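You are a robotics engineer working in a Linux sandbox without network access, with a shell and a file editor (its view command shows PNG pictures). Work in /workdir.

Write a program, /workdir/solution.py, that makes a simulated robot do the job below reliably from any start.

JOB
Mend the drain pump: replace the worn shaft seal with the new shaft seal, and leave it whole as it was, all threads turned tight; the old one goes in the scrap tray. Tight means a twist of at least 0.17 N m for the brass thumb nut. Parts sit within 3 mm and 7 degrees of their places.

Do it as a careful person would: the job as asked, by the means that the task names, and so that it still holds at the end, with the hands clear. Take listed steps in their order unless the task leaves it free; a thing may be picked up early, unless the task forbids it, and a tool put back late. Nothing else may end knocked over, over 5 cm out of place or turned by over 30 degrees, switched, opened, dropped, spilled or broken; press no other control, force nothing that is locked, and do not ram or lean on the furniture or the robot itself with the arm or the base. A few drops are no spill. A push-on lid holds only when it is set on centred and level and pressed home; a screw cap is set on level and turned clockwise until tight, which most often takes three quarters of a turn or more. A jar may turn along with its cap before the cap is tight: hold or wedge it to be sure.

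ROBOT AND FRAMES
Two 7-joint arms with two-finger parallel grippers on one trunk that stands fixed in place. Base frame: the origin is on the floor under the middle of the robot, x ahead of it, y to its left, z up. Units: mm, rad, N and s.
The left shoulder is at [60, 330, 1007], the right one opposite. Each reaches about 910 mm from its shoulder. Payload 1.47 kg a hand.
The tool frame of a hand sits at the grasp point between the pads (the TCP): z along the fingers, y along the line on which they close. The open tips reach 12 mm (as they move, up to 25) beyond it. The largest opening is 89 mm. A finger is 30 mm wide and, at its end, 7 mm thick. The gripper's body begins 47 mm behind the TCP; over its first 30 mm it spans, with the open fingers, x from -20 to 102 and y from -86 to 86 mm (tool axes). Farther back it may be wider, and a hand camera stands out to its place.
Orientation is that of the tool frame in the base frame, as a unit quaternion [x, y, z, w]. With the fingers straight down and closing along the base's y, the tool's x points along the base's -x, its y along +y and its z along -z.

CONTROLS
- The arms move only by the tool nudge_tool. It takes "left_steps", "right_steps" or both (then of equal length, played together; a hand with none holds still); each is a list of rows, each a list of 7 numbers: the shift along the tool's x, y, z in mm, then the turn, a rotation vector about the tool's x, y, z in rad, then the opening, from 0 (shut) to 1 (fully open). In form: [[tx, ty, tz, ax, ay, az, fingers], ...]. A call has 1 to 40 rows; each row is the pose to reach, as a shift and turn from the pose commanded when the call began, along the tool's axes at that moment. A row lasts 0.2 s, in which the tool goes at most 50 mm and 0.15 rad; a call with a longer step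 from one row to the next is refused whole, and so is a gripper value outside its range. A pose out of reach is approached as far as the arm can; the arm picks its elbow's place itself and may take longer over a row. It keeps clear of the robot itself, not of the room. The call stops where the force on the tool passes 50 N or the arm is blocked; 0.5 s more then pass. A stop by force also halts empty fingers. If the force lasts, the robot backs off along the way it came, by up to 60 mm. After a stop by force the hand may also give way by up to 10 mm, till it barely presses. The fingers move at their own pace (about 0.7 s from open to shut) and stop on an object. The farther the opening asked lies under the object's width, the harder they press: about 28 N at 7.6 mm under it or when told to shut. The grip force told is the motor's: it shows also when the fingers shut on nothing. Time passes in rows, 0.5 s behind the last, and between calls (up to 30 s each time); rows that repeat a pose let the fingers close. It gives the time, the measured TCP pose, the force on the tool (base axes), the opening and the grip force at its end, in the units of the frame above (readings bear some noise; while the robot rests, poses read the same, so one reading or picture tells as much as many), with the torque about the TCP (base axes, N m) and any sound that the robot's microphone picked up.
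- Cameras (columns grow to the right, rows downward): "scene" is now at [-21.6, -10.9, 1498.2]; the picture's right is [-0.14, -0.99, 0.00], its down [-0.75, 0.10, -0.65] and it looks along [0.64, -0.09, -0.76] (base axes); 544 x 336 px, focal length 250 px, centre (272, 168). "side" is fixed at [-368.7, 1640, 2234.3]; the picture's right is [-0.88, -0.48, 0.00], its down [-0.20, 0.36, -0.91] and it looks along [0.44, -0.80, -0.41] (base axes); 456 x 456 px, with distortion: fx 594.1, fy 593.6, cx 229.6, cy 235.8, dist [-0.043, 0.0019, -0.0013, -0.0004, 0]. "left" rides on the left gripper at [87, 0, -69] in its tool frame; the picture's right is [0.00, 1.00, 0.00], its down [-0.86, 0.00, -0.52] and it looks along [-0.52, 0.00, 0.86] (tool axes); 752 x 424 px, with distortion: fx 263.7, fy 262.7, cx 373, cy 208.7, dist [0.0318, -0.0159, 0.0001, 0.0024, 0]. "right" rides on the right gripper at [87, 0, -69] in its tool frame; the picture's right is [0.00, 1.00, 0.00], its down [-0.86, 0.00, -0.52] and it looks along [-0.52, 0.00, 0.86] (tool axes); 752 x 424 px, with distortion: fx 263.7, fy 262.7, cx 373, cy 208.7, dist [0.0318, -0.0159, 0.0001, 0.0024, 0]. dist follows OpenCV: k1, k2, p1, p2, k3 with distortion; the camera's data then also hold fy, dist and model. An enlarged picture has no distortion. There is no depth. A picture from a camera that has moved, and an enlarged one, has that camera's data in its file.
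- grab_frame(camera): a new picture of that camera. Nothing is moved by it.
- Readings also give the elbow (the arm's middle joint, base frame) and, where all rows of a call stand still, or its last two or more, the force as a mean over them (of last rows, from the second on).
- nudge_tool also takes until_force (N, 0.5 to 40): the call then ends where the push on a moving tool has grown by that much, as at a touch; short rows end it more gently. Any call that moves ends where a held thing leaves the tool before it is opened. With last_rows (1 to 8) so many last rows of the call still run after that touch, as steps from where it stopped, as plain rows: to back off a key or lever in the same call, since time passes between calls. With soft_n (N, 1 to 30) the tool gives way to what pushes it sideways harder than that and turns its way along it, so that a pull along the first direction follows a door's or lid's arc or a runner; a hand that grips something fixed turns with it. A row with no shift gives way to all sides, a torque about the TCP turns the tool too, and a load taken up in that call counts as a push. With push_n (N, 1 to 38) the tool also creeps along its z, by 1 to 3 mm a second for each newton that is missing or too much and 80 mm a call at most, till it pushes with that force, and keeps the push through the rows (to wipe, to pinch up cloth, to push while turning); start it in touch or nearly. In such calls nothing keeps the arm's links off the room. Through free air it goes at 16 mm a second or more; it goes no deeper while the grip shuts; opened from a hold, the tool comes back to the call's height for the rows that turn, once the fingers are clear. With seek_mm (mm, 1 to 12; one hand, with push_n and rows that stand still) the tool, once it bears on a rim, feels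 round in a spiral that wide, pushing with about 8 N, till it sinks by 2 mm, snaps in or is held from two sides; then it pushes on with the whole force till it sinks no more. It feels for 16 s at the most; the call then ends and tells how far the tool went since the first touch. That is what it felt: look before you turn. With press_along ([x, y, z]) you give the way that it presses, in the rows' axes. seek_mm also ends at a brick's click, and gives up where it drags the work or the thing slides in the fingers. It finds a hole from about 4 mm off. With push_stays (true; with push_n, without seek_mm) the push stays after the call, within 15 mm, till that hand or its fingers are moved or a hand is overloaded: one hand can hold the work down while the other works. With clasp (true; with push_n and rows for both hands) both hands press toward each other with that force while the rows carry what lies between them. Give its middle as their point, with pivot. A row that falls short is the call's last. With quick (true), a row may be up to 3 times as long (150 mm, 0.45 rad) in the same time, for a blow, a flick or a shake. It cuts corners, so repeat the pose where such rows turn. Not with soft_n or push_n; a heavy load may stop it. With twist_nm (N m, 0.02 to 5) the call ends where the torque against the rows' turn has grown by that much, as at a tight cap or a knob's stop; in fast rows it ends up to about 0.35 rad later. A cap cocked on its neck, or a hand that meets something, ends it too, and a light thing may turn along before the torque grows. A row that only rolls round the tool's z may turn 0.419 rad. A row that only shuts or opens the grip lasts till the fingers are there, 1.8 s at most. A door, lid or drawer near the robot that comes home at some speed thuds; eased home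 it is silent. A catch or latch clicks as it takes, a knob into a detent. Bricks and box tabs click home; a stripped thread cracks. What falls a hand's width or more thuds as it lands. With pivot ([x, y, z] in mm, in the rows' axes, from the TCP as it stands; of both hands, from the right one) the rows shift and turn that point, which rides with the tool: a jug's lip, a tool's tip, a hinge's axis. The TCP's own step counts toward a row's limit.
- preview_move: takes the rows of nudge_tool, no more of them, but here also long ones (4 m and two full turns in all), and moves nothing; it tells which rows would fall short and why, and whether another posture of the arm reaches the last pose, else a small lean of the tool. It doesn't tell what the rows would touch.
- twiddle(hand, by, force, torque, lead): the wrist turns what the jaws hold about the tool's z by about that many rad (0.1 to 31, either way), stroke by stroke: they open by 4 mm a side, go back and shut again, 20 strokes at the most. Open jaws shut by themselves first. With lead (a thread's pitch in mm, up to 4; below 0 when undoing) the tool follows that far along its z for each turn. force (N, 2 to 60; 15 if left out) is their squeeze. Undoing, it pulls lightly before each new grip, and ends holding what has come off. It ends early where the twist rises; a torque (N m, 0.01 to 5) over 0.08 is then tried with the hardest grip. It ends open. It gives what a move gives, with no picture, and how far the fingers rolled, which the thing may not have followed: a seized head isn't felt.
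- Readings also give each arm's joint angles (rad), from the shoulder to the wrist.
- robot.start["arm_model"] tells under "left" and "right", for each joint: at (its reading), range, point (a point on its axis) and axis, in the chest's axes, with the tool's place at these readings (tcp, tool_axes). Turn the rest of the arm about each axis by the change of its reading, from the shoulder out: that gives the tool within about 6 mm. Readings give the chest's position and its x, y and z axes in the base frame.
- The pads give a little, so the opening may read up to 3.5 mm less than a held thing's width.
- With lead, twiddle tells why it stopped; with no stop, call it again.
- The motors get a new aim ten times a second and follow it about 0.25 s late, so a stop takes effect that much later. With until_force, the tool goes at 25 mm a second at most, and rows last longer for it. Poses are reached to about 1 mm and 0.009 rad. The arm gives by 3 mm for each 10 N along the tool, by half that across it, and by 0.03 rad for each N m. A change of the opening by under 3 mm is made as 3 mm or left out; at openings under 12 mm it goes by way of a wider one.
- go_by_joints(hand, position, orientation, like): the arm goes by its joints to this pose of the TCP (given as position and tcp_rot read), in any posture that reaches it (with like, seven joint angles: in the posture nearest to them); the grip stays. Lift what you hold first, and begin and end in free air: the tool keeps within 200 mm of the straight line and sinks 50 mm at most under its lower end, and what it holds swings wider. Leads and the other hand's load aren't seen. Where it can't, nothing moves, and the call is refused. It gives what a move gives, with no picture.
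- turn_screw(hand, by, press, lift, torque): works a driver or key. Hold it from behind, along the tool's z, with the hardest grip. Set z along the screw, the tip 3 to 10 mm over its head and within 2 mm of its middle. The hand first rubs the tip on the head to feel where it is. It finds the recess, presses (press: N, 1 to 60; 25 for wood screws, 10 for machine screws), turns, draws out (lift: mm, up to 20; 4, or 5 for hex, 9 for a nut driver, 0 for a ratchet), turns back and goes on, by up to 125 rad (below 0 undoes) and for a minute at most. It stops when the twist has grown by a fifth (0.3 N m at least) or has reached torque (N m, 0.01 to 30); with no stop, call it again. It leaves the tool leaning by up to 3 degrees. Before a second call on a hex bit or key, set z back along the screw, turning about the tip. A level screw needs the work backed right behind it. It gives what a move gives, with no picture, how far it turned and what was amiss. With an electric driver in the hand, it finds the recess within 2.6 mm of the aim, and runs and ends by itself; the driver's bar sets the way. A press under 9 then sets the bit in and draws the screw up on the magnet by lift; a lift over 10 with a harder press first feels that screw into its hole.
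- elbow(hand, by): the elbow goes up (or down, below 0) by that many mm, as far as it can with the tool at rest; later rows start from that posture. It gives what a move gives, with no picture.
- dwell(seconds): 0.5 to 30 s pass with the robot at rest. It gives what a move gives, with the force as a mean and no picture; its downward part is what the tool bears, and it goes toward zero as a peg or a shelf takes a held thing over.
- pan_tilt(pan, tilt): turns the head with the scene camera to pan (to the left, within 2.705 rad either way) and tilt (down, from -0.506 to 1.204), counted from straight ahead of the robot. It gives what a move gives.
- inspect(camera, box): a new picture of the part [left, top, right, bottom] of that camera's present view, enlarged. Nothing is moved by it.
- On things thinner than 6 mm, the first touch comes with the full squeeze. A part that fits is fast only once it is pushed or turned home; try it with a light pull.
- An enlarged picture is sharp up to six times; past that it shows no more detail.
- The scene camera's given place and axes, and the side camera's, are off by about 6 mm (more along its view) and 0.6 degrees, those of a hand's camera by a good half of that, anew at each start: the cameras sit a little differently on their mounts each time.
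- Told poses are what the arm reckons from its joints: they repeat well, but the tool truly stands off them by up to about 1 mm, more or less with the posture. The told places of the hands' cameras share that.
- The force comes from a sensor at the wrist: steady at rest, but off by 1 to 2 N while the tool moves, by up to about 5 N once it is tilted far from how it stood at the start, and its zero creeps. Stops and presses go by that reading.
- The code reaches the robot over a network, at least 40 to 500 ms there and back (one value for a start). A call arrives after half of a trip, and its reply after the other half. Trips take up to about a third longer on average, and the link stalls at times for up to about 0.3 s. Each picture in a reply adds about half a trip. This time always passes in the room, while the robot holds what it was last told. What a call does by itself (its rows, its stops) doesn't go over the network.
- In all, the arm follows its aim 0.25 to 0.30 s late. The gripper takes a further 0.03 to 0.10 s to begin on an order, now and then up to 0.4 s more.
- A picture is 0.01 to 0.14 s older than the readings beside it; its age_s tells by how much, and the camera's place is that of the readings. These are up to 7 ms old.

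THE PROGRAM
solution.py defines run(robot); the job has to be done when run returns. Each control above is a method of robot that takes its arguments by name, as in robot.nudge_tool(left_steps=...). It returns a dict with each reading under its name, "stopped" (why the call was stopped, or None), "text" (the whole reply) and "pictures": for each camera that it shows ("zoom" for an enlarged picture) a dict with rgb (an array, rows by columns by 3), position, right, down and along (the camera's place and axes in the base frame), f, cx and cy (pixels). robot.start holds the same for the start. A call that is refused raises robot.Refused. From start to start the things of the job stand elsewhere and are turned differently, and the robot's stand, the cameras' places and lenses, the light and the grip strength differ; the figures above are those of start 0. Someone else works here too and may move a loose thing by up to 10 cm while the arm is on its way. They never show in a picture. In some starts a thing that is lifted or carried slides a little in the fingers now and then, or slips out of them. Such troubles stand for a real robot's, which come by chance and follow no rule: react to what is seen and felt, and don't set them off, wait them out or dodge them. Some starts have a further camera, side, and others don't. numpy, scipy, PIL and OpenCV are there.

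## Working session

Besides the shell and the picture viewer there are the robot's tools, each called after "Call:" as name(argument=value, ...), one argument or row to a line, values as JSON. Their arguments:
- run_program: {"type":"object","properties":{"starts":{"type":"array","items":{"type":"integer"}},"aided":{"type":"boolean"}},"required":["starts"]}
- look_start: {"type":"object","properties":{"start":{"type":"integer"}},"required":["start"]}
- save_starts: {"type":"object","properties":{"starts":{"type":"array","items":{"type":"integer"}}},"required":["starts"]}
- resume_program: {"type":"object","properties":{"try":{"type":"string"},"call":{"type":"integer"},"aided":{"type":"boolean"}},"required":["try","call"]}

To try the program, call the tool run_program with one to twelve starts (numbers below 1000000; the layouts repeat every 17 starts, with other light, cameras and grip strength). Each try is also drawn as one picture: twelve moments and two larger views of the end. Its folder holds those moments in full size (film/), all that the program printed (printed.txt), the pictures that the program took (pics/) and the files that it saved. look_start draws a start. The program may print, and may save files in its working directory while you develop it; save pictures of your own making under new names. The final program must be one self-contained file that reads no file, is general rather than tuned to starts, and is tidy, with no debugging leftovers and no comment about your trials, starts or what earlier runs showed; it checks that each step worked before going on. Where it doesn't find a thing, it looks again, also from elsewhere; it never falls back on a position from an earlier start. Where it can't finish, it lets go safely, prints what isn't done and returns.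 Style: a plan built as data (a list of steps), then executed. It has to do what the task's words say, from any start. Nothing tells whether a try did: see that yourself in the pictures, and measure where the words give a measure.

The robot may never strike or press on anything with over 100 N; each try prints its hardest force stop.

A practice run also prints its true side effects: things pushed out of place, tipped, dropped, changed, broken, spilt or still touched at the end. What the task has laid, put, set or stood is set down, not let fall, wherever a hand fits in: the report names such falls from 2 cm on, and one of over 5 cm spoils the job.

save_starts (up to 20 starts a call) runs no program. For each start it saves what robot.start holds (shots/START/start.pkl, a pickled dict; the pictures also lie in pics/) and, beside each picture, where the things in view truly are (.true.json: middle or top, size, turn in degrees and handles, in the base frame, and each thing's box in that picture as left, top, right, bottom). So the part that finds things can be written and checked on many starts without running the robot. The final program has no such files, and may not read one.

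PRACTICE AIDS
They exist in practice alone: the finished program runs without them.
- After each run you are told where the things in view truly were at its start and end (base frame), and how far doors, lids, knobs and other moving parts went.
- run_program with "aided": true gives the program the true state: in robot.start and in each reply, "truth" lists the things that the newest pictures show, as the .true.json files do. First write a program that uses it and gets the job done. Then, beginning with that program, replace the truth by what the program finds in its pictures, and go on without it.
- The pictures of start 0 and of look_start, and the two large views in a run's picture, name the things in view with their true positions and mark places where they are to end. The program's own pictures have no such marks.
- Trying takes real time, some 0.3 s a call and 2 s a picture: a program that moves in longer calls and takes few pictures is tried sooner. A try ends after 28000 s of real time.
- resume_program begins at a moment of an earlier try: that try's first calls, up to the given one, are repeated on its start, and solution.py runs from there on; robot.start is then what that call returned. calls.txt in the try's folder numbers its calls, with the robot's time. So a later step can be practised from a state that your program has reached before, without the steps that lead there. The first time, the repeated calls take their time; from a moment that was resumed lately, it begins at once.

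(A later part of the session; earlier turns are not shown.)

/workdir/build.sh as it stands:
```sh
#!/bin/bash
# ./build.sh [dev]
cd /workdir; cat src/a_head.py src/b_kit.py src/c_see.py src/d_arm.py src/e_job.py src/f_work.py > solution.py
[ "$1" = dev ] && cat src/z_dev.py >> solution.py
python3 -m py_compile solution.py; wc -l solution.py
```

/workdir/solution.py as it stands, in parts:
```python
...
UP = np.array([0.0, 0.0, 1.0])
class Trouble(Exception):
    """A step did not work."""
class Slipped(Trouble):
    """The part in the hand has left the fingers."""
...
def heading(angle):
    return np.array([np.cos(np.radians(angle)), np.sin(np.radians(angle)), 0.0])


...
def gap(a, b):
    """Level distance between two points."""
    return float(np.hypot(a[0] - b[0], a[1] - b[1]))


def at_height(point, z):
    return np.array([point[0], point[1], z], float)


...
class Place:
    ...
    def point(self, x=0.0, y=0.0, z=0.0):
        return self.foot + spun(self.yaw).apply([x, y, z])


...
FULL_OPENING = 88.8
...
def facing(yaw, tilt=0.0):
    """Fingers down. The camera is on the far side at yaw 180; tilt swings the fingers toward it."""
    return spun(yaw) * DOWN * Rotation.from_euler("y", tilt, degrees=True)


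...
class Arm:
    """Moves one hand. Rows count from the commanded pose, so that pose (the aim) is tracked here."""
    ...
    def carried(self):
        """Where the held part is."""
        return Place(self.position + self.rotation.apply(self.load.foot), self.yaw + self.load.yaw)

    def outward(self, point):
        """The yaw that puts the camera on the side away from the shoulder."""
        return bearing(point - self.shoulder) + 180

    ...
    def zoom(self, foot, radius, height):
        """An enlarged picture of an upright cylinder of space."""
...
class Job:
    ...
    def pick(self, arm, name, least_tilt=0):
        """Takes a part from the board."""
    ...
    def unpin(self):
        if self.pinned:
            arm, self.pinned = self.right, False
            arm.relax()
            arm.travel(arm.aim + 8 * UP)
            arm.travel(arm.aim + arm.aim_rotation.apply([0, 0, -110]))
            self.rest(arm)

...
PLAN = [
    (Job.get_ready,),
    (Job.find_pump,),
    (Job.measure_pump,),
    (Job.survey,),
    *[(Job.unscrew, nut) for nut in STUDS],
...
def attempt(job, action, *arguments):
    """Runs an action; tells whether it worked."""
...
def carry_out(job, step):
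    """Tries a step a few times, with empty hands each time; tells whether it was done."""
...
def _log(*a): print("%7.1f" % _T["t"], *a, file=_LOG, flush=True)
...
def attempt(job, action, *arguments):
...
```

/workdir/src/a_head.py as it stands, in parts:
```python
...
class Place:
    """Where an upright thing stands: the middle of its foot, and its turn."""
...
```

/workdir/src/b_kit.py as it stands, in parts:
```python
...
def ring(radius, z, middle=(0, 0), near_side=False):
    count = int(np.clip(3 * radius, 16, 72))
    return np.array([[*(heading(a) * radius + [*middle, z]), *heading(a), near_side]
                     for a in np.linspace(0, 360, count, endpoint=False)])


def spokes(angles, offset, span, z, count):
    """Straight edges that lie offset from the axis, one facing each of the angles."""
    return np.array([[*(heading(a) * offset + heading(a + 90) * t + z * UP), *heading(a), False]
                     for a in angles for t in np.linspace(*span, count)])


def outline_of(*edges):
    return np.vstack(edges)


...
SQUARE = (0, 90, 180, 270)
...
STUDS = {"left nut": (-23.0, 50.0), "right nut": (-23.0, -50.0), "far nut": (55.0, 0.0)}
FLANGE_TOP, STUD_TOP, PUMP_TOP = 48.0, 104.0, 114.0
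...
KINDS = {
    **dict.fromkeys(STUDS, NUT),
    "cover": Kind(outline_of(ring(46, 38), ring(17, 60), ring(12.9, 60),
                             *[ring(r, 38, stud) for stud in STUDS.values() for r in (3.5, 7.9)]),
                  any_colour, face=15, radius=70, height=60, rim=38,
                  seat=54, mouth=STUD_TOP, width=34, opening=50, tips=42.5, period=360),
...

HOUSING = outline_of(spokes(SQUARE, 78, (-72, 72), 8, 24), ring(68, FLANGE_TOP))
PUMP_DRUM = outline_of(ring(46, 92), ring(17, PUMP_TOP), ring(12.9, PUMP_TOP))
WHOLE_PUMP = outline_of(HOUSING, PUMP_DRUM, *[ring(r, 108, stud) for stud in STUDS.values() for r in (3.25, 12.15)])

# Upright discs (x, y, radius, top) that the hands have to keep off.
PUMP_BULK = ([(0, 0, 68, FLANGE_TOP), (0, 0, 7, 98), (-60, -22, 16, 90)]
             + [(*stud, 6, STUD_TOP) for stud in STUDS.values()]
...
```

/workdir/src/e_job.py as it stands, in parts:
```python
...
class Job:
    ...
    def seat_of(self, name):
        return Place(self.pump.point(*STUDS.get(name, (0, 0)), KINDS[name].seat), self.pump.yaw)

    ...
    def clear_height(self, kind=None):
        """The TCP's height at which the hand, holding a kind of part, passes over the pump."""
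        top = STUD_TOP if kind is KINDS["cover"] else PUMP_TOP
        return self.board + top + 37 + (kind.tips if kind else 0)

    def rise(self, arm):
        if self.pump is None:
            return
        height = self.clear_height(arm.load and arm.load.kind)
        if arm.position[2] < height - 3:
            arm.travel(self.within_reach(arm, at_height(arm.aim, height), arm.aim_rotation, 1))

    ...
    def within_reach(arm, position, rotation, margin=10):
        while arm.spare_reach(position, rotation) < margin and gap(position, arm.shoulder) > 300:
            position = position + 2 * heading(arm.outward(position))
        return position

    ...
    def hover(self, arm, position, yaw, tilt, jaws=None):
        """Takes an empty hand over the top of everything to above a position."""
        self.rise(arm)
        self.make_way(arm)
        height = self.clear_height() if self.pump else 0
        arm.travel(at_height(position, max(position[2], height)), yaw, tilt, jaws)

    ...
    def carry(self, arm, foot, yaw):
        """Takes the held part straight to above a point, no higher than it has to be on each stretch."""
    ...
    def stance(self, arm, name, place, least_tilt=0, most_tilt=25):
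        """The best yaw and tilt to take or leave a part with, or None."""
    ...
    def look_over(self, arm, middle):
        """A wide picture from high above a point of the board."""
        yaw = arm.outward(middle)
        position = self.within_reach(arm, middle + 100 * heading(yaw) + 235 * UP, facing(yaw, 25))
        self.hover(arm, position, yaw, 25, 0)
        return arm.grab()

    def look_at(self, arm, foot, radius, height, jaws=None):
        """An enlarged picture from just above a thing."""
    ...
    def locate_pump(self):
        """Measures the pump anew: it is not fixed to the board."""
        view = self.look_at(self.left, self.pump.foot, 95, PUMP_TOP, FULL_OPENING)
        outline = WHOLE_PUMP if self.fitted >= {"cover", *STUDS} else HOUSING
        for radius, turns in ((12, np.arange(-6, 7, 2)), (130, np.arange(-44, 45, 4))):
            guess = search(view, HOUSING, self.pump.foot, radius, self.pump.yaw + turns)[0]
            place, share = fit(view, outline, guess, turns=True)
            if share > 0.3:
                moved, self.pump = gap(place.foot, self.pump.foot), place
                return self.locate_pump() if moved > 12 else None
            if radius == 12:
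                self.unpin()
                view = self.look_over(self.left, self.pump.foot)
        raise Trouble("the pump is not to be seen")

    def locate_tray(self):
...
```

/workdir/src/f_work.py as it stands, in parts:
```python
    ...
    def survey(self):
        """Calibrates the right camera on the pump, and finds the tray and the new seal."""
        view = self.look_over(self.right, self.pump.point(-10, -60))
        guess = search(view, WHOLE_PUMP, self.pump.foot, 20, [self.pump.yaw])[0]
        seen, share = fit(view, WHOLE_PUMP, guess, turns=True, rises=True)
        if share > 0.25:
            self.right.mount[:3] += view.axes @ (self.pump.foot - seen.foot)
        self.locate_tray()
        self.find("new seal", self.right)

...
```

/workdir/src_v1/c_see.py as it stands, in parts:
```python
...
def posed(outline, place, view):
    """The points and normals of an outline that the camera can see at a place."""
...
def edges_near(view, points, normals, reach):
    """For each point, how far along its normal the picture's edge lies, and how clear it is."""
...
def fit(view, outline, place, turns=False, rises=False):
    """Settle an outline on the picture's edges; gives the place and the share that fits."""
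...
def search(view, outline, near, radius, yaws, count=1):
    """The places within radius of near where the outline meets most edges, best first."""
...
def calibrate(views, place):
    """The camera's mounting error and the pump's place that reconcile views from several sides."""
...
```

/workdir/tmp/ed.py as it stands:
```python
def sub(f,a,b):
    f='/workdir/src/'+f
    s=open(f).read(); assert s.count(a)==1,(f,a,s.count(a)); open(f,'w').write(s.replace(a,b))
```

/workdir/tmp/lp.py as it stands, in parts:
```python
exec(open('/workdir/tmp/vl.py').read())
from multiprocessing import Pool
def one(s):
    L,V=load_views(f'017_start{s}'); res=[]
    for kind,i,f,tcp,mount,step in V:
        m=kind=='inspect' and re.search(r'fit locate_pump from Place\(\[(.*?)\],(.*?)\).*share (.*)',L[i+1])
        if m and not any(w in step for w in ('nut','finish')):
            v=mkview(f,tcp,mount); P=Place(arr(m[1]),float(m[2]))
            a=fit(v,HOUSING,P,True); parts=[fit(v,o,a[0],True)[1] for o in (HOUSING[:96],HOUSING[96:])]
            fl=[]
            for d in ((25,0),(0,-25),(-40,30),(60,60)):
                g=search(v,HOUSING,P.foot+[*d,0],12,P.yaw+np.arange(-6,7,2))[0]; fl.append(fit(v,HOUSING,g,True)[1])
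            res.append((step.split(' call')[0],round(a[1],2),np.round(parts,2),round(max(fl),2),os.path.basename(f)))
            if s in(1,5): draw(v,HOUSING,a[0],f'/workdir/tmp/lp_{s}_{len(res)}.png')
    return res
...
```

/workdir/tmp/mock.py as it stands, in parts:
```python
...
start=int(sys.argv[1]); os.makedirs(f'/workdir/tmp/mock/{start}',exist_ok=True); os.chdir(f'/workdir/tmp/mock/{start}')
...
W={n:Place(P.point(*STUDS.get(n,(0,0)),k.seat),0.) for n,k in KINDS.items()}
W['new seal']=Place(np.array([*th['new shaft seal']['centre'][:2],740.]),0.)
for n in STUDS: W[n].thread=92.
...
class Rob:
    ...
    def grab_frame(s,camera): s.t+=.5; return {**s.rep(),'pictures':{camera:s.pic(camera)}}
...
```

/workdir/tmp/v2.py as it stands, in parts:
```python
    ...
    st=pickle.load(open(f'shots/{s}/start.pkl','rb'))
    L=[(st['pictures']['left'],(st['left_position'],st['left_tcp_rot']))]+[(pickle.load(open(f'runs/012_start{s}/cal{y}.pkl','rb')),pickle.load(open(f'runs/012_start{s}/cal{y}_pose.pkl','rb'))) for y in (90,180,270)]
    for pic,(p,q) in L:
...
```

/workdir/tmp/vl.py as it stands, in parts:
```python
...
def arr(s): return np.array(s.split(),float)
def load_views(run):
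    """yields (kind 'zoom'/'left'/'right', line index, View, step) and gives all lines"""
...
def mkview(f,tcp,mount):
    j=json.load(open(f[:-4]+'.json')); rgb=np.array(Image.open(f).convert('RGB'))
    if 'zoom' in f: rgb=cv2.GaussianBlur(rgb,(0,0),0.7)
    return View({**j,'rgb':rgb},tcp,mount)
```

```bash
cd /workdir && python3 -c "
import cv2,numpy as np
ims=[cv2.imread(f'tmp/{n}.png') for n in ('lp_1_1','lp_1_3','lp_5_5','lp_5_7')]
print([i.shape for i in ims])
ims=[cv2.resize(i,(800,int(800*i.shape[0]/i.shape[1]))) for i in ims]; h=max(i.shape[0] for i in ims); ims=[np.pad(i,((0,h-i.shape[0]),(0,0),(0,0))) for i in ims]
cv2.imwrite('tmp/m.png',np.vstack([np.hstack(ims[:2]),np.hstack(ims[2:])]))"
```

```text
[(842, 1504, 3), (842, 1504, 3), (842, 1504, 3), (842, 1504, 3)]
```

View /workdir/tmp/m.png

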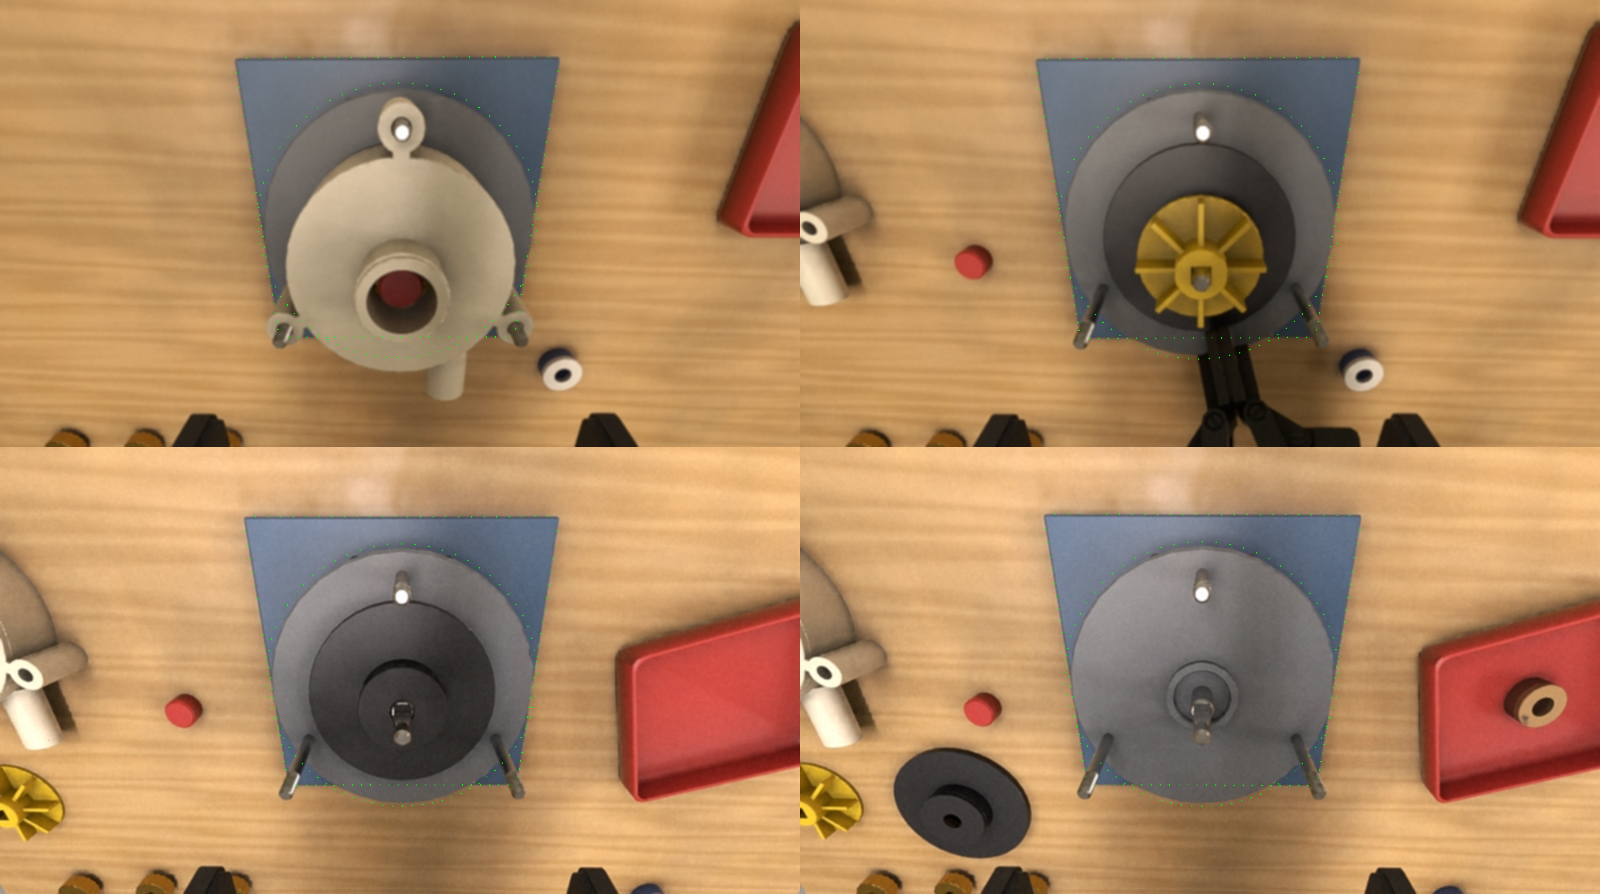

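```bash
cd /workdir && cat > tmp/lp2.py <<'EOF'
exec(open('/workdir/tmp/vl.py').read())
S=[]
for s in (1,3,5,7,10):
    L,V=load_views(f'017_start{s}')
    for kind,i,f,tcp,mount,step in V:
        m=kind=='inspect' and re.search(r'fit locate_pump from Place\(\[(.*?)\],(.*?)\).*share (.*)',L[i+1])
        if m and ('new seal' in step or 'off cap' in step):
            v=mkview(f,tcp,mount); P=fit(v,HOUSING[:96],Place(arr(m[1]),float(m[2])),True)[0]; S.append((v,P))
def sc(o):
    t=[]
    for v,P in S:
        p,n=posed(o,P,v); off,c=edges_near(v,p,n,1.2); t.append(np.mean(c*(abs(off)<.5)))
    return np.mean(t)
for z in (44,46,47,48,49,50): print(z,' '.join('%g:%.2f'%(r,sc(ring(r,z))) for r in np.arange(64,69,.5)))
for z in (102,103,104,105): print('stud',z,' '.join('%g:%.2f'%(r,sc(np.vstack([ring(r,z,s) for s in STUDS.values()]))) for r in (2,2.5,3,3.5)))
EOF
python3 tmp/lp2.py; grep -A12 "> pin" runs/017_start1/log.txt | cut -c1-200 | head -14
```

```text
44 64:0.02 64.5:0.13 65:0.20 65.5:0.17 66:0.19 66.5:0.19 67:0.15 67.5:0.17 68:0.20 68.5:0.12
46 64:0.01 64.5:0.13 65:0.28 65.5:0.15 66:0.27 66.5:0.28 67:0.17 67.5:0.11 68:0.10 68.5:0.11
47 64:0.02 64.5:0.17 65:0.31 65.5:0.20 66:0.35 66.5:0.21 67:0.09 67.5:0.07 68:0.10 68.5:0.10
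48 64:0.02 64.5:0.25 65:0.37 65.5:0.31 66:0.28 66.5:0.13 67:0.06 67.5:0.08 68:0.11 68.5:0.10
49 64:0.07 64.5:0.33 65:0.41 65.5:0.26 66:0.20 66.5:0.10 67:0.07 67.5:0.10 68:0.11 68.5:0.11
50 64:0.19 64.5:0.37 65:0.35 65.5:0.18 66:0.15 66.5:0.10 67:0.08 67.5:0.09 68:0.11 68.5:0.13
stud 102 2:0.37 2.5:0.33 3:0.27 3.5:0.31
stud 103 2:0.39 2.5:0.38 3:0.32 3.5:0.24
stud 104 2:0.51 2.5:0.39 3:0.19 3.5:0.15
stud 105 2:0.50 2.5:0.31 3:0.14 3.5:0.15
  468.2 > pin 
  470.4   #253 r 7 [ 0.    0.    0.   -0.   -0.   -2.79  0.47]  p [ 430.8 -390.3 1036.9] F [-0.1  0.1 -0.1] Tz 0.01 w 41.9 ff 0.1 roll 127 
  474.3   #254 r 15 [101.31 504.08 124.04  -0.24  -0.58  -0.76   0.  ]  p [589.6  98.6 913.9] F [ 0.   0.8 -0.2] Tz -0.05 w 0.0 ff 21.8 roll 159 
  475.8   #255 r 4 [ -3.86   0.02 110.35   0.    -0.    -0.     0.  ]  p [653.6 116.5 825.6] F [-0.2  0.8 -0.1] Tz -0.06 w 0.0 ff 22.3 roll 157 
  477.1   #256 r 3 [0. 0. 0. 0. 0. 0. 0.]  p [653.4 116.8 825.6] F [-0.23  0.89 -0.23] Tz -0.06 w 0.0 ff 22.4 roll 157 
  479.2   #257 r 7 [ 8.71 -0.01 12.49  0.    0.    0.    0.  ] {'until_force': '3'} p [653.4 116.7 816.5] F [0.23 0.01 0.23] Tz -0.06 w 0.0 ff 21.5 roll 156 stopped in row 7 (right hand): the force on
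  480.5   #258 r 3 [ 0.86 -0.    1.23  0.    0.    0.    0.  ]  p [653.4 116.7 816.5] F [ 0.18 -0.19  1.95] Tz -0.07 w 0.0 ff 21.6 roll 156 
  481.9   #259 r 3 [ 2.54 -0.08  3.71  0.    0.    0.    0.  ]  p [653.4 116.7 816.5] F [-2.97 -2.49  8.6 ] Tz -0.06 w 0.0 ff 22.3 roll 156 
  483.2   #260 r 3 [ 3.59 -0.56  2.98  0.    0.    0.    0.  ]  p [653.3 116.6 816.5] F [-2.83 -2.11 12.3 ] Tz -0.09 w 0.0 ff 21.7 roll 156 
  484.5   #261 r 3 [ 3.52 -0.45  3.03  0.    0.    0.    0.  ]  p [653.1 116.5 816.4] F [-3.37 -2.42 17.05] Tz -0.11 w 0.0 ff 22.1 roll 156 
  485.9   #262 r 3 [ 3.69 -0.5   2.91  0.    0.    0.    0.  ]  p [653.  116.4 816.4] F [-3.38 -2.28 20.69] Tz -0.12 w 0.0 ff 21.8 roll 156 
  487.2   #263 r 3 [ 2.37 -0.45  1.03  0.    0.    0.    0.  ]  p [652.9 116.5 816.4] F [-2.12 -1.48 23.26] Tz -0.13 w 0.0 ff 22.2 roll 156 
  487.2 > locate_pump 
--
```

```bash
cd /workdir && cat > tmp/lp3.py <<'EOF'
exec(open('/workdir/tmp/vl.py').read())
from multiprocessing import Pool
BASE=spokes(SQUARE, 78, (-72, 72), 8, 24)
TIPS=np.vstack([ring(2.2,104,s) for s in STUDS.values()])
H2=outline_of(BASE,ring(65.3,48),TIPS)
OLD=WHOLE_PUMP.copy(); NEW=outline_of(BASE,ring(65.3,48), PUMP_DRUM, *[ring(r, 108, stud) for stud in STUDS.values() for r in (3.25, 12.15)])
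def one(s):
    global WHOLE_PUMP
    L,V=load_views(f'017_start{s}'); T=[];F=[];D=[];W=[]
    for kind,i,f,tcp,mount,step in V:
        m=kind=='inspect' and re.search(r'fit locate_pump from Place\(\[(.*?)\],(.*?)\) by \[(.*?)\].*share (.*)',L[i+1])
        if m:
            v=mkview(f,tcp,mount); P=Place(arr(m[1]),float(m[2])); whole=('tighten' in step or 'finish' in step or 'unscrew left' in step)
            g=search(v,H2,P.foot,12,P.yaw+np.arange(-6,7,2))[0]
            a=fit(v,NEW if whole else H2,g,True); (W if whole else T).append(a[1]); D.append(np.abs(a[0].foot-P.foot-arr(m[3]))[:2])
            if len(T)%4==1:
              for d in ((25,0),(0,-25),(-40,30)):
                g=search(v,H2,P.foot+[*d,0],12,P.yaw+np.arange(-6,7,2))[0]; F.append(fit(v,H2,g,True)[1])
    cal=[mkview(f,tcp,np.zeros(6)) for kind,i,f,tcp,mount,step in V if kind=='inspect' and 'measure' in step][:3]
    m=[re.search(r'spot_pump.*Place\(\[(.*?)\],(.*?)\)',l) for l in L if 'spot_pump' in l][-1]; P=Place(arr(m[1]),float(m[2])); r=[]
    for WHOLE_PUMP in (OLD,NEW): r.append(calibrate(cal,P))
    return f'{s} true {min(T):.2f}-{max(T):.2f} whole {min(W+[1]):.2f} false {max(F):.2f} diff {np.max(D,0)} cal dfoot {r[1][1].foot-r[0][1].foot} dm {r[1][0]-r[0][0]} share {r[0][2]:.2f} {r[1][2]:.2f}'
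with Pool(2) as p: print('\n'.join(p.map(one,range(12))))
EOF
python3 tmp/lp3.py
```

```text
0 true 0.32-0.48 whole 0.39 false 0.20 diff [1.23 0.31] cal dfoot [-0.01  0.    0.  ] dm [ 0.05  0.02  0.01  0.01 -0.02 -0.  ] share 0.38 0.39
1 true 0.28-0.47 whole 0.44 false 0.23 diff [0.07 0.38] cal dfoot [ 0.01 -0.03  0.  ] dm [-0.03  0.02  0.01  0.01  0.01  0.01] share 0.44 0.46
2 true 0.41-0.56 whole 0.51 false 0.20 diff [0.13 0.17] cal dfoot [ 0.02 -0.01  0.  ] dm [ 0.02  0.05 -0.08  0.02 -0.   -0.01] share 0.49 0.51
3 true 0.37-0.53 whole 0.50 false 0.24 diff [0.09 0.24] cal dfoot [0.01 0.01 0.  ] dm [ 0.04  0.01 -0.02  0.01 -0.02 -0.01] share 0.53 0.52
4 true 0.40-0.56 whole 0.54 false 0.30 diff [0.36 0.17] cal dfoot [-0.01 -0.    0.  ] dm [ 0.03  0.05  0.09  0.02 -0.01 -0.03] share 0.57 0.56
5 true 0.41-0.58 whole 0.51 false 0.32 diff [0.22 0.19] cal dfoot [ 0.05 -0.02  0.  ] dm [ 0.09  0.07 -0.09  0.03 -0.03 -0.02] share 0.52 0.56
6 true 0.43-0.60 whole 0.52 false 0.27 diff [0.28 0.38] cal dfoot [ 0.01 -0.01  0.  ] dm [ 0.01  0.02 -0.02  0.01 -0.    0.  ] share 0.53 0.55
7 true 0.41-0.57 whole 0.51 false 0.28 diff [0.96 0.49] cal dfoot [-0.03 -0.07  0.  ] dm [ 0.05 -1.4   0.22 -0.47 -0.01 -0.01] share 0.55 0.56
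8 true 0.36-0.42 whole 0.50 false 0.21 diff [0.09 0.16] cal dfoot [0.02 0.01 0.  ] dm [ 0.    0.07 -0.    0.02 -0.01 -0.01] share 0.47 0.49
9 true 0.43-0.64 whole 0.61 false 0.27 diff [0.49 0.16] cal dfoot [-0.04  0.01  0.  ] dm [ 0.21  0.06 -0.03  0.02 -0.07  0.01] share 0.55 0.58
10 true 0.41-0.64 whole 0.57 false 0.32 diff [0.8  0.21] cal dfoot [-0.02 -0.02  0.  ] dm [ 0.02  0.02  0.    0.01 -0.01 -0.  ] share 0.55 0.55
11 true 0.39-0.58 whole 0.56 false 0.31 diff [0.36 0.36] cal dfoot [ 0.   -0.02  0.  ] dm [ 0.12  0.06  0.03  0.03 -0.04  0.01] share 0.57 0.58
```

```bash
cd /workdir && cat > tmp/lp4.py <<'EOF'
exec(open('/workdir/tmp/vl.py').read())
from multiprocessing import Pool
BASE=spokes(SQUARE, 78, (-72, 72), 8, 24)
TIPS=np.vstack([ring(2.2,104,s) for s in STUDS.values()])
H2=outline_of(BASE,ring(65.3,48),TIPS); H3=outline_of(BASE,ring(65.3,48))
NEW=outline_of(BASE,ring(65.3,48), PUMP_DRUM, *[ring(r, 108, stud) for stud in STUDS.values() for r in (3.25, 12.15)])
def one(s):
    L,V=load_views(f'017_start{s}'); R=[]; P0=None; tt=0
    for kind,i,f,tcp,mount,step in V:
        m=kind=='inspect' and re.search(r'fit locate_pump from Place\(\[(.*?)\],(.*?)\) by \[(.*?)\].*share (.*)',L[i+1])
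        if m:
            v=mkview(f,tcp,mount); P=Place(arr(m[1]),float(m[2])); whole=('tighten' in step or 'finish' in step or 'unscrew left' in step)
            t=time.time(); g=search(v,H2,P.foot+[30,-20,0],110,P.yaw+np.arange(-21,22,3))[0]; tt=time.time()-t
            a=fit(v,NEW if whole else H2,g,True)[0]; b=fit(v,NEW if whole else H3,g,True)[0]; P0=a if P0 is None else P0
            R.append('%s %s %s %s'%(step.split(' call')[0][-14:],(P.foot+arr(m[3])-P0.foot)[:2].round(1),(a.foot-P0.foot)[:2].round(1),(b.foot-P0.foot)[:2].round(1)))
    return f'{s} {tt:.1f}s '+'\n   '.join(R)
with Pool(2) as p: print('\n'.join(p.map(one,(0,7,10))))
EOF
python3 tmp/lp4.py
```

```text
0 0.1s screw left nut [-0. -0.] [0. 0.] [0. 0.]
   crew right nut [0.  0.2] [0.1 0.3] [0.  0.1]
   nscrew far nut [-0.5  1. ] [-0.5  0.6] [-0.5  0.7]
   take off cover [-2.7  1.1] [-1.5  1. ] [-1.5  1. ]
   take off cap [-1.2  1.2] [-1.2  1.1] [-1.3  0.9]
   take off cap [-1.2  1.2] [-1.3  1.1] [-1.3  1.1]
   e off impeller [-1.   1.2] [-1.   1.2] [-1.1  1.1]
   off back plate [-1.1  1. ] [-1.1  0.9] [-1.2  0.9]
    off worn seal [-0.9  1.6] [-0.9  1.5] [-0.9  1.3]
   ut on new seal [-0.6  2. ] [-0.6  1.7] [-0.6  1.7]
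    on back plate [-0.7  1.4] [-1.   1.3] [-0.8  1.4]
   ut on impeller [-0.5  1.2] [-0.6  1.2] [-0.7  1.3]
   put on cap [-0.8  1.2] [-0.8  1.2] [-0.8  1.2]
   put on cover [-0.7  1.6] [-0.7  1.5] [-0.7  1.4]
   ew on left nut [-2.   1.5] [-0.8  1.3] [-0.9  1.1]
   w on right nut [-0.9  1.8] [-0.8  1.7] [-0.9  1.9]
   rew on far nut [-1.8  2.1] [-1.5  1.9] [-1.5  1.8]
   ghten left nut [-1.3  1.8] [-1.3  1.8] [-1.3  1.8]
   hten right nut [-1.7  2.1] [-1.7  2.1] [-1.7  2.1]
   ighten far nut [-1.6  2.1] [-1.6  2.1] [-1.6  2.1]
   finish [-1.5  2. ] [-1.5  2. ] [-1.5  2. ]
7 0.1s screw left nut [-0.  0.] [0. 0.] [0. 0.]
   crew right nut [-1.4  0.7] [-0.4  0.6] [-0.4  0.5]
   nscrew far nut [-1.3  0.9] [-1.   0.6] [-1.   0.5]
   take off cover [-1.7  0.3] [-1.1  0.3] [-1.1  0.3]
   take off cap [-1.5  0.5] [-1.5 -0. ] [-1.5  0. ]
   e off impeller [-0.9  1.5] [-0.9  1.3] [-0.9  1.4]
   off back plate [ 1.8 -0.2] [ 1.7 -0.3] [ 1.7 -0.3]
    off worn seal [1.5 0. ] [ 1.5 -0.2] [ 1.5 -0.2]
   ut on new seal [1.7 0.5] [1.7 0.2] [1.6 0.3]
    on back plate [1.8 0.6] [1.8 0.4] [1.8 0.3]
    on back plate [1.7 0.1] [1.6 0. ] [1.6 0. ]
   ut on impeller [1.9 0.5] [1.9 0.4] [1.9 0.3]
   put on cap [1.8 0.7] [1.8 0.3] [1.8 0.2]
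   put on cover [2.  0.2] [2.  0.1] [2.  0.1]
   ew on left nut [2.  0.5] [2.  0.3] [2.  0.3]
   w on right nut [1.8 0.4] [1.8 0.2] [1.7 0.2]
   rew on far nut [1.5 0.7] [1.5 0.4] [1.5 0.3]
   ghten left nut [2.2 0.5] [2.2 0.4] [2.2 0.4]
   hten right nut [ 2.3 -0.5] [ 2.4 -0.6] [ 2.4 -0.6]
   ighten far nut [2.3 0.5] [2.3 0.5] [2.3 0.5]
   finish [2.1 0.3] [2.2 0.2] [2.2 0.2]
10 0.1s screw left nut [0. 0.] [0. 0.] [0. 0.]
   crew right nut [-0.1  0.2] [-0.1  0.1] [-0.1  0.1]
   nscrew far nut [-0.9  0.1] [-0.5  0.1] [-0.5  0.1]
   take off cover [-0.4  0.2] [0.  0.1] [-0.  0.]
   take off cap [-0.3  0.2] [-0.4  0. ] [-0.4  0.1]
   e off impeller [-0.5  0.6] [-0.6  0.4] [-0.6  0.4]
   off back plate [-0.3  0.4] [-0.4  0.4] [-0.5  0.3]
    off worn seal [-0.1  0.2] [-0.1  0.1] [-0.1  0.1]
   ut on new seal [-0.3  0.1] [-0.3 -0. ] [-0.4 -0.1]
    on back plate [-0.  1.] [-0.2  0.8] [-0.3  0.8]
   ut on impeller [-0.2  0.6] [-0.3  0.5] [-0.3  0.5]
   put on cap [-0.2  0.8] [-0.5  0.7] [-0.5  0.7]
   put on cover [0.4 0.8] [0.1 0.8] [0.1 0.8]
   ew on left nut [-0.6  0.8] [0.2 0.8] [0.2 0.8]
   w on right nut [0.  1.1] [-0.   0.9] [0. 1.]
   rew on far nut [0.1 1.3] [0.  1.2] [0.  1.4]
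   ghten left nut [-0.   1.4] [-0.1  1.3] [-0.1  1.3]
   hten right nut [0.2 1.3] [0.2 1.3] [0.2 1.3]
   ighten far nut [-0.1  1.7] [-0.1  1.7] [-0.1  1.7]
   finish [-0.1  1.6] [-0.1  1.6] [-0.1  1.6]
```

```bash
cd /workdir && cat > tmp/p32.py <<'EOF'
from ed import sub
sub('b_kit.py','''HOUSING = outline_of(spokes(SQUARE, 78, (-72, 72), 8, 24), ring(68, FLANGE_TOP))
''','''MOTOR = outline_of(spokes(SQUARE, 78, (-72, 72), 8, 24), ring(65.3, FLANGE_TOP))
OPEN_PUMP = outline_of(MOTOR, *[ring(2.2, STUD_TOP, stud) for stud in STUDS.values()])
''')
sub('b_kit.py','''WHOLE_PUMP = outline_of(HOUSING,''','''WHOLE_PUMP = outline_of(MOTOR,''')
sub('b_kit.py','''[(0, 0, 68, FLANGE_TOP), (0, 0, 7, 98), (-60, -22, 16, 90)]''','''[(0, 0, 66, FLANGE_TOP), (0, 0, 7, 98)]''')
sub('b_kit.py','''radius=70, height=60''','''radius=76, height=60''')
sub('e_job.py','''        view = self.look_at(self.left, self.pump.foot, 95, PUMP_TOP, FULL_OPENING)
        outline = WHOLE_PUMP if self.fitted >= {"cover", *STUDS} else HOUSING
        for radius, turns in ((12, np.arange(-6, 7, 2)), (130, np.arange(-44, 45, 4))):
            guess = search(view, HOUSING, self.pump.foot, radius, self.pump.yaw + turns)[0]
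            place, share = fit(view, outline, guess, turns=True)
            if share > 0.3:
                moved, self.pump = gap(place.foot, self.pump.foot), place
                return self.locate_pump() if moved > 12 else None
            if radius == 12:
                self.unpin()
                view = self.look_over(self.left, self.pump.foot)
        raise Trouble("the pump is not to be seen")
''','''        outline = WHOLE_PUMP if self.fitted >= {"cover", *STUDS} else OPEN_PUMP
        close = True
        for _ in range(5):
            if close:
                view = self.look_at(self.left, self.pump.foot, 95, PUMP_TOP, FULL_OPENING)
            else:
                self.unpin()
                view = self.look_over(self.left, self.pump.foot)
            guess = search(view, OPEN_PUMP, self.pump.foot, 120, self.pump.yaw + np.arange(-42, 43, 3))[0]
            place, share = fit(view, outline, guess, turns=True)
            settled, close = close and gap(place.foot, self.pump.foot) < 12, share > 0.2
            if close:
                self.pump = place
                if settled:
                    return
        raise Trouble("the pump is not to be seen")
''')
EOF
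cd tmp && python3 p32.py && cd .. && ./build.sh dev && python3 tmp/mock.py 2 | tail -2 && cat > tmp/xdrop.py <<'EOF'


# ---- practice only: lets go of a part at a random point of a carry, to see how dropped parts come to rest
import pickle, random
_D = {"left": None}
_send = Arm.send
def _dropping_send(self, rows, **o):
    if self.load and _D["left"] is not None and not o:
        prev = np.zeros(3)
        for k, (shift, turn, jaws) in enumerate(rows):
            foot = self.carried.foot + self.aim_rotation.apply(shift)
            if foot[2] > 765: _D["left"] -= np.linalg.norm(shift - prev)
            prev = shift
            if _D["left"] <= 0:
                name, w = self.load.name, self.load.kind.width + 14
                _log("LETGO", name, "foot rel", foot - _D["job"].pump.foot, "moving", self.aim_rotation.apply(rows[-1][0]))
                _D["left"] = None; self.load = None
                _send(self, rows[:k] + [(s, t, w) for s, t, _ in rows[k:k + 2]] + [(*rows[min(k + 1, len(rows) - 1)][:2], w)])
                raise Slipped(f"the {name} slipped out of the fingers")
    return _send(self, rows, **o)
Arm.send = _dropping_send
EOF
cat > tmp/xb.py <<'EOF'
_TN = {"cover": "pump cover", "cap": "cap", "impeller": "impeller", "back plate": "back plate", "worn seal": "worn", "new seal": "new shaft"}
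_K = {"n": 0}
def _truth(job, name):
    for cam in ("left", "scene", "right"):
        t = [a for a in job.robot.grab_frame(camera=cam)["truth"] if "centre" in a and _TN.get(name, "nut") in a["name"]]
        if name in STUDS:
            known = [job.seat_of(n).point(z=8) for n in job.fitted if n in STUDS] + [p.point(z=8) for n, p in job.loose.items() if n in STUDS and n != name] + _K.get("lost", [])
            t = [a for a in t if all(np.linalg.norm(np.array(a["centre"]) - k) > 6 for k in known)]
        if t: return t[0]
def _record(job, name):
    arm = job.left; job.robot.dwell(seconds=2); job.rise(arm); job.unpin()
    wide = job.look_over(arm, job.pump.point(-20, 40)); t = _truth(job, name)
    _log("LANDED", name, t and (np.array(t["centre"]) - job.pump.foot, "tilt", t["tilt"], "yaw", t["yaw"]))
    views = [wide]
    if t and t["centre"][2] > 700:
        c = np.array(t["centre"], float); a = arm if gap(c, arm.shoulder) < 730 else job.right
        if t["tilt"] > 3 or c[2] - KINDS[name].height / 2 > job.board + 3:
            views.append(job.look_over(a, at_height(c, job.board)))
            for turn in (-45, 45):
                yaw = a.outward(c) + turn
                job.hover(a, job.within_reach(a, at_height(c + 30 * heading(yaw), max(job.clear_height(), c[2] + 85)), facing(yaw)), yaw, 0, FULL_OPENING)
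                views.append(a.zoom(c - KINDS[name].radius * UP, KINDS[name].radius + 22, 2 * KINDS[name].radius))
    _K["n"] += 1
    pickle.dump(dict(name=name, truth=t, pump=(job.pump.foot, job.pump.yaw), fitted=set(job.fitted), loose={k: (p.foot, p.yaw) for k, p in job.loose.items()},
                     tray=(job.tray.foot, job.tray.yaw), views=[(v.picture, v.tcp, v.origin, v.axes) for v in views]), open("drop%02d.pkl" % _K["n"], "wb"))
    return t
def run(robot):
    job = Job(robot); _D["job"] = job; arm = job.left
    rnd = random.Random(int(sum(robot.start["left_position"]) * 10))
    for s in PLAN[:4]: carry_out(job, s)
    park = Job.park
    def arming_park(self, a):
        if _K.get("out"): _D["left"] = _K.pop("out")
        park(self, a)
    Job.park = arming_park
    for step in PLAN[4:12] + [(None, "new seal")]:
        name = step[1]; t = None
        try:
            skip = name == "cover" and rnd.random() < 0.5
            if step[0] and not skip and rnd.random() < 0.5: _K["out"] = rnd.uniform(10, 190)
            try:
                _log("STEP", name)
                if step[0]: step[0](job, name)
            except Slipped: t = _record(job, name)
            _D["left"] = None
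            for _ in range(0 if skip else 2):
                if t:
                    foot = np.array(t["centre"]) - KINDS[name].height / 2 * UP
                    if t["tilt"] > 3 or abs(foot[2] - job.board) > 3 or gap(foot, job.pump.foot) < 95 + KINDS[name].radius: break
                    job.loose[name] = Place(at_height(foot, job.board), job.pump.yaw + (t["yaw"] + 90) * (name == "cover"))
                t = None
                try:
                    if job.stance(arm, name, job.loose[name]) is None: break
                    job.pick(arm, name); _D["left"] = rnd.uniform(30, 230)
                    job.carry(arm, job.seat_of(name).foot, job.home_yaw); job.park(arm)
                except Slipped: t = _record(job, name) or {"centre": [0, 0, 0], "tilt": 99, "yaw": 0}
                _D["left"] = None
            if t and name in STUDS: _K.setdefault("lost", []).append(np.array(t["centre"], float))
        except (Trouble, robot.Refused) as e:
            _log("TROUBLE", repr(e)); _D["left"] = None; _K.pop("out", 0); attempt(job, Job.make_safe)
            if name in job.fitted: return
EOF
./build.sh dev && cat tmp/xdrop.py tmp/xb.py >> solution.py && python3 -m py_compile solution.py && python3 - <<'EOF'
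import json,glob
print({t['name'] for f in glob.glob('/workdir/shots/*/pics/*.true.json') for t in json.load(open(f))['things']})
EOF
grep -h TRUTH runs/017_start1/log.txt | sed -n 25p | cut -c1-500
```

```text
1385 solution.py
The pump is mended.
2 sim 1496 s nudges 840 calls 938 cpu 2 off: {} worn-tray [0. 0. 4.]
1385 solution.py
{'pump kit board', 'new shaft seal', 'pump motor', 'pump cover', 'brass thumb nut', 'scrap tray', 'back plate'}
  740.9   TRUTH new seal [718, 131, 873] y-159 t0; back plate [622, 301, 750] y-91 t0; impeller [619, 403, 750] y-90 t0; pump cover [738, 377, 770] y-89 t0; impeller cap [690, 266, 746] y-90 t0; nut [540, 386, 748] y-29 t0; nut [540, 265, 748] y-139 t0; nut [539, 327, 748] y-121 t0; worn seal [758, -114, 752] y-118 t0; pump motor [718, 130, 792] y-91 t0; scrap tray [761, -114, 752] y-90 t0
```

```bash
cd /workdir && python3 - <<'EOF'
s=open('tmp/xb.py').read()
s=s.replace('''{"cover": "pump cover", "cap": "cap", "impeller": "impeller", "back plate": "back plate", "worn seal": "worn", "new seal": "new shaft"}''','''{"cover": "pump cover", "cap": "impeller cap", "impeller": "impeller", "back plate": "back plate", "worn seal": "worn shaft seal", "new seal": "new shaft seal"}''')
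s=s.replace('''_TN.get(name, "nut") in a["name"]''','''_TN.get(name, "brass thumb nut") == a["name"]''')
open('tmp/xb.py','w').write(s)
EOF
./build.sh dev && cat tmp/xdrop.py tmp/xb.py >> solution.py && python3 -m py_compile solution.py; grep -rho "worn[a-z ]*seal" runs/017_start1/*.txt runs/*/pics/*.true.json 2>/dev/null | sort | uniq -c
```

```text
1385 solution.py
     45 worn seal
```

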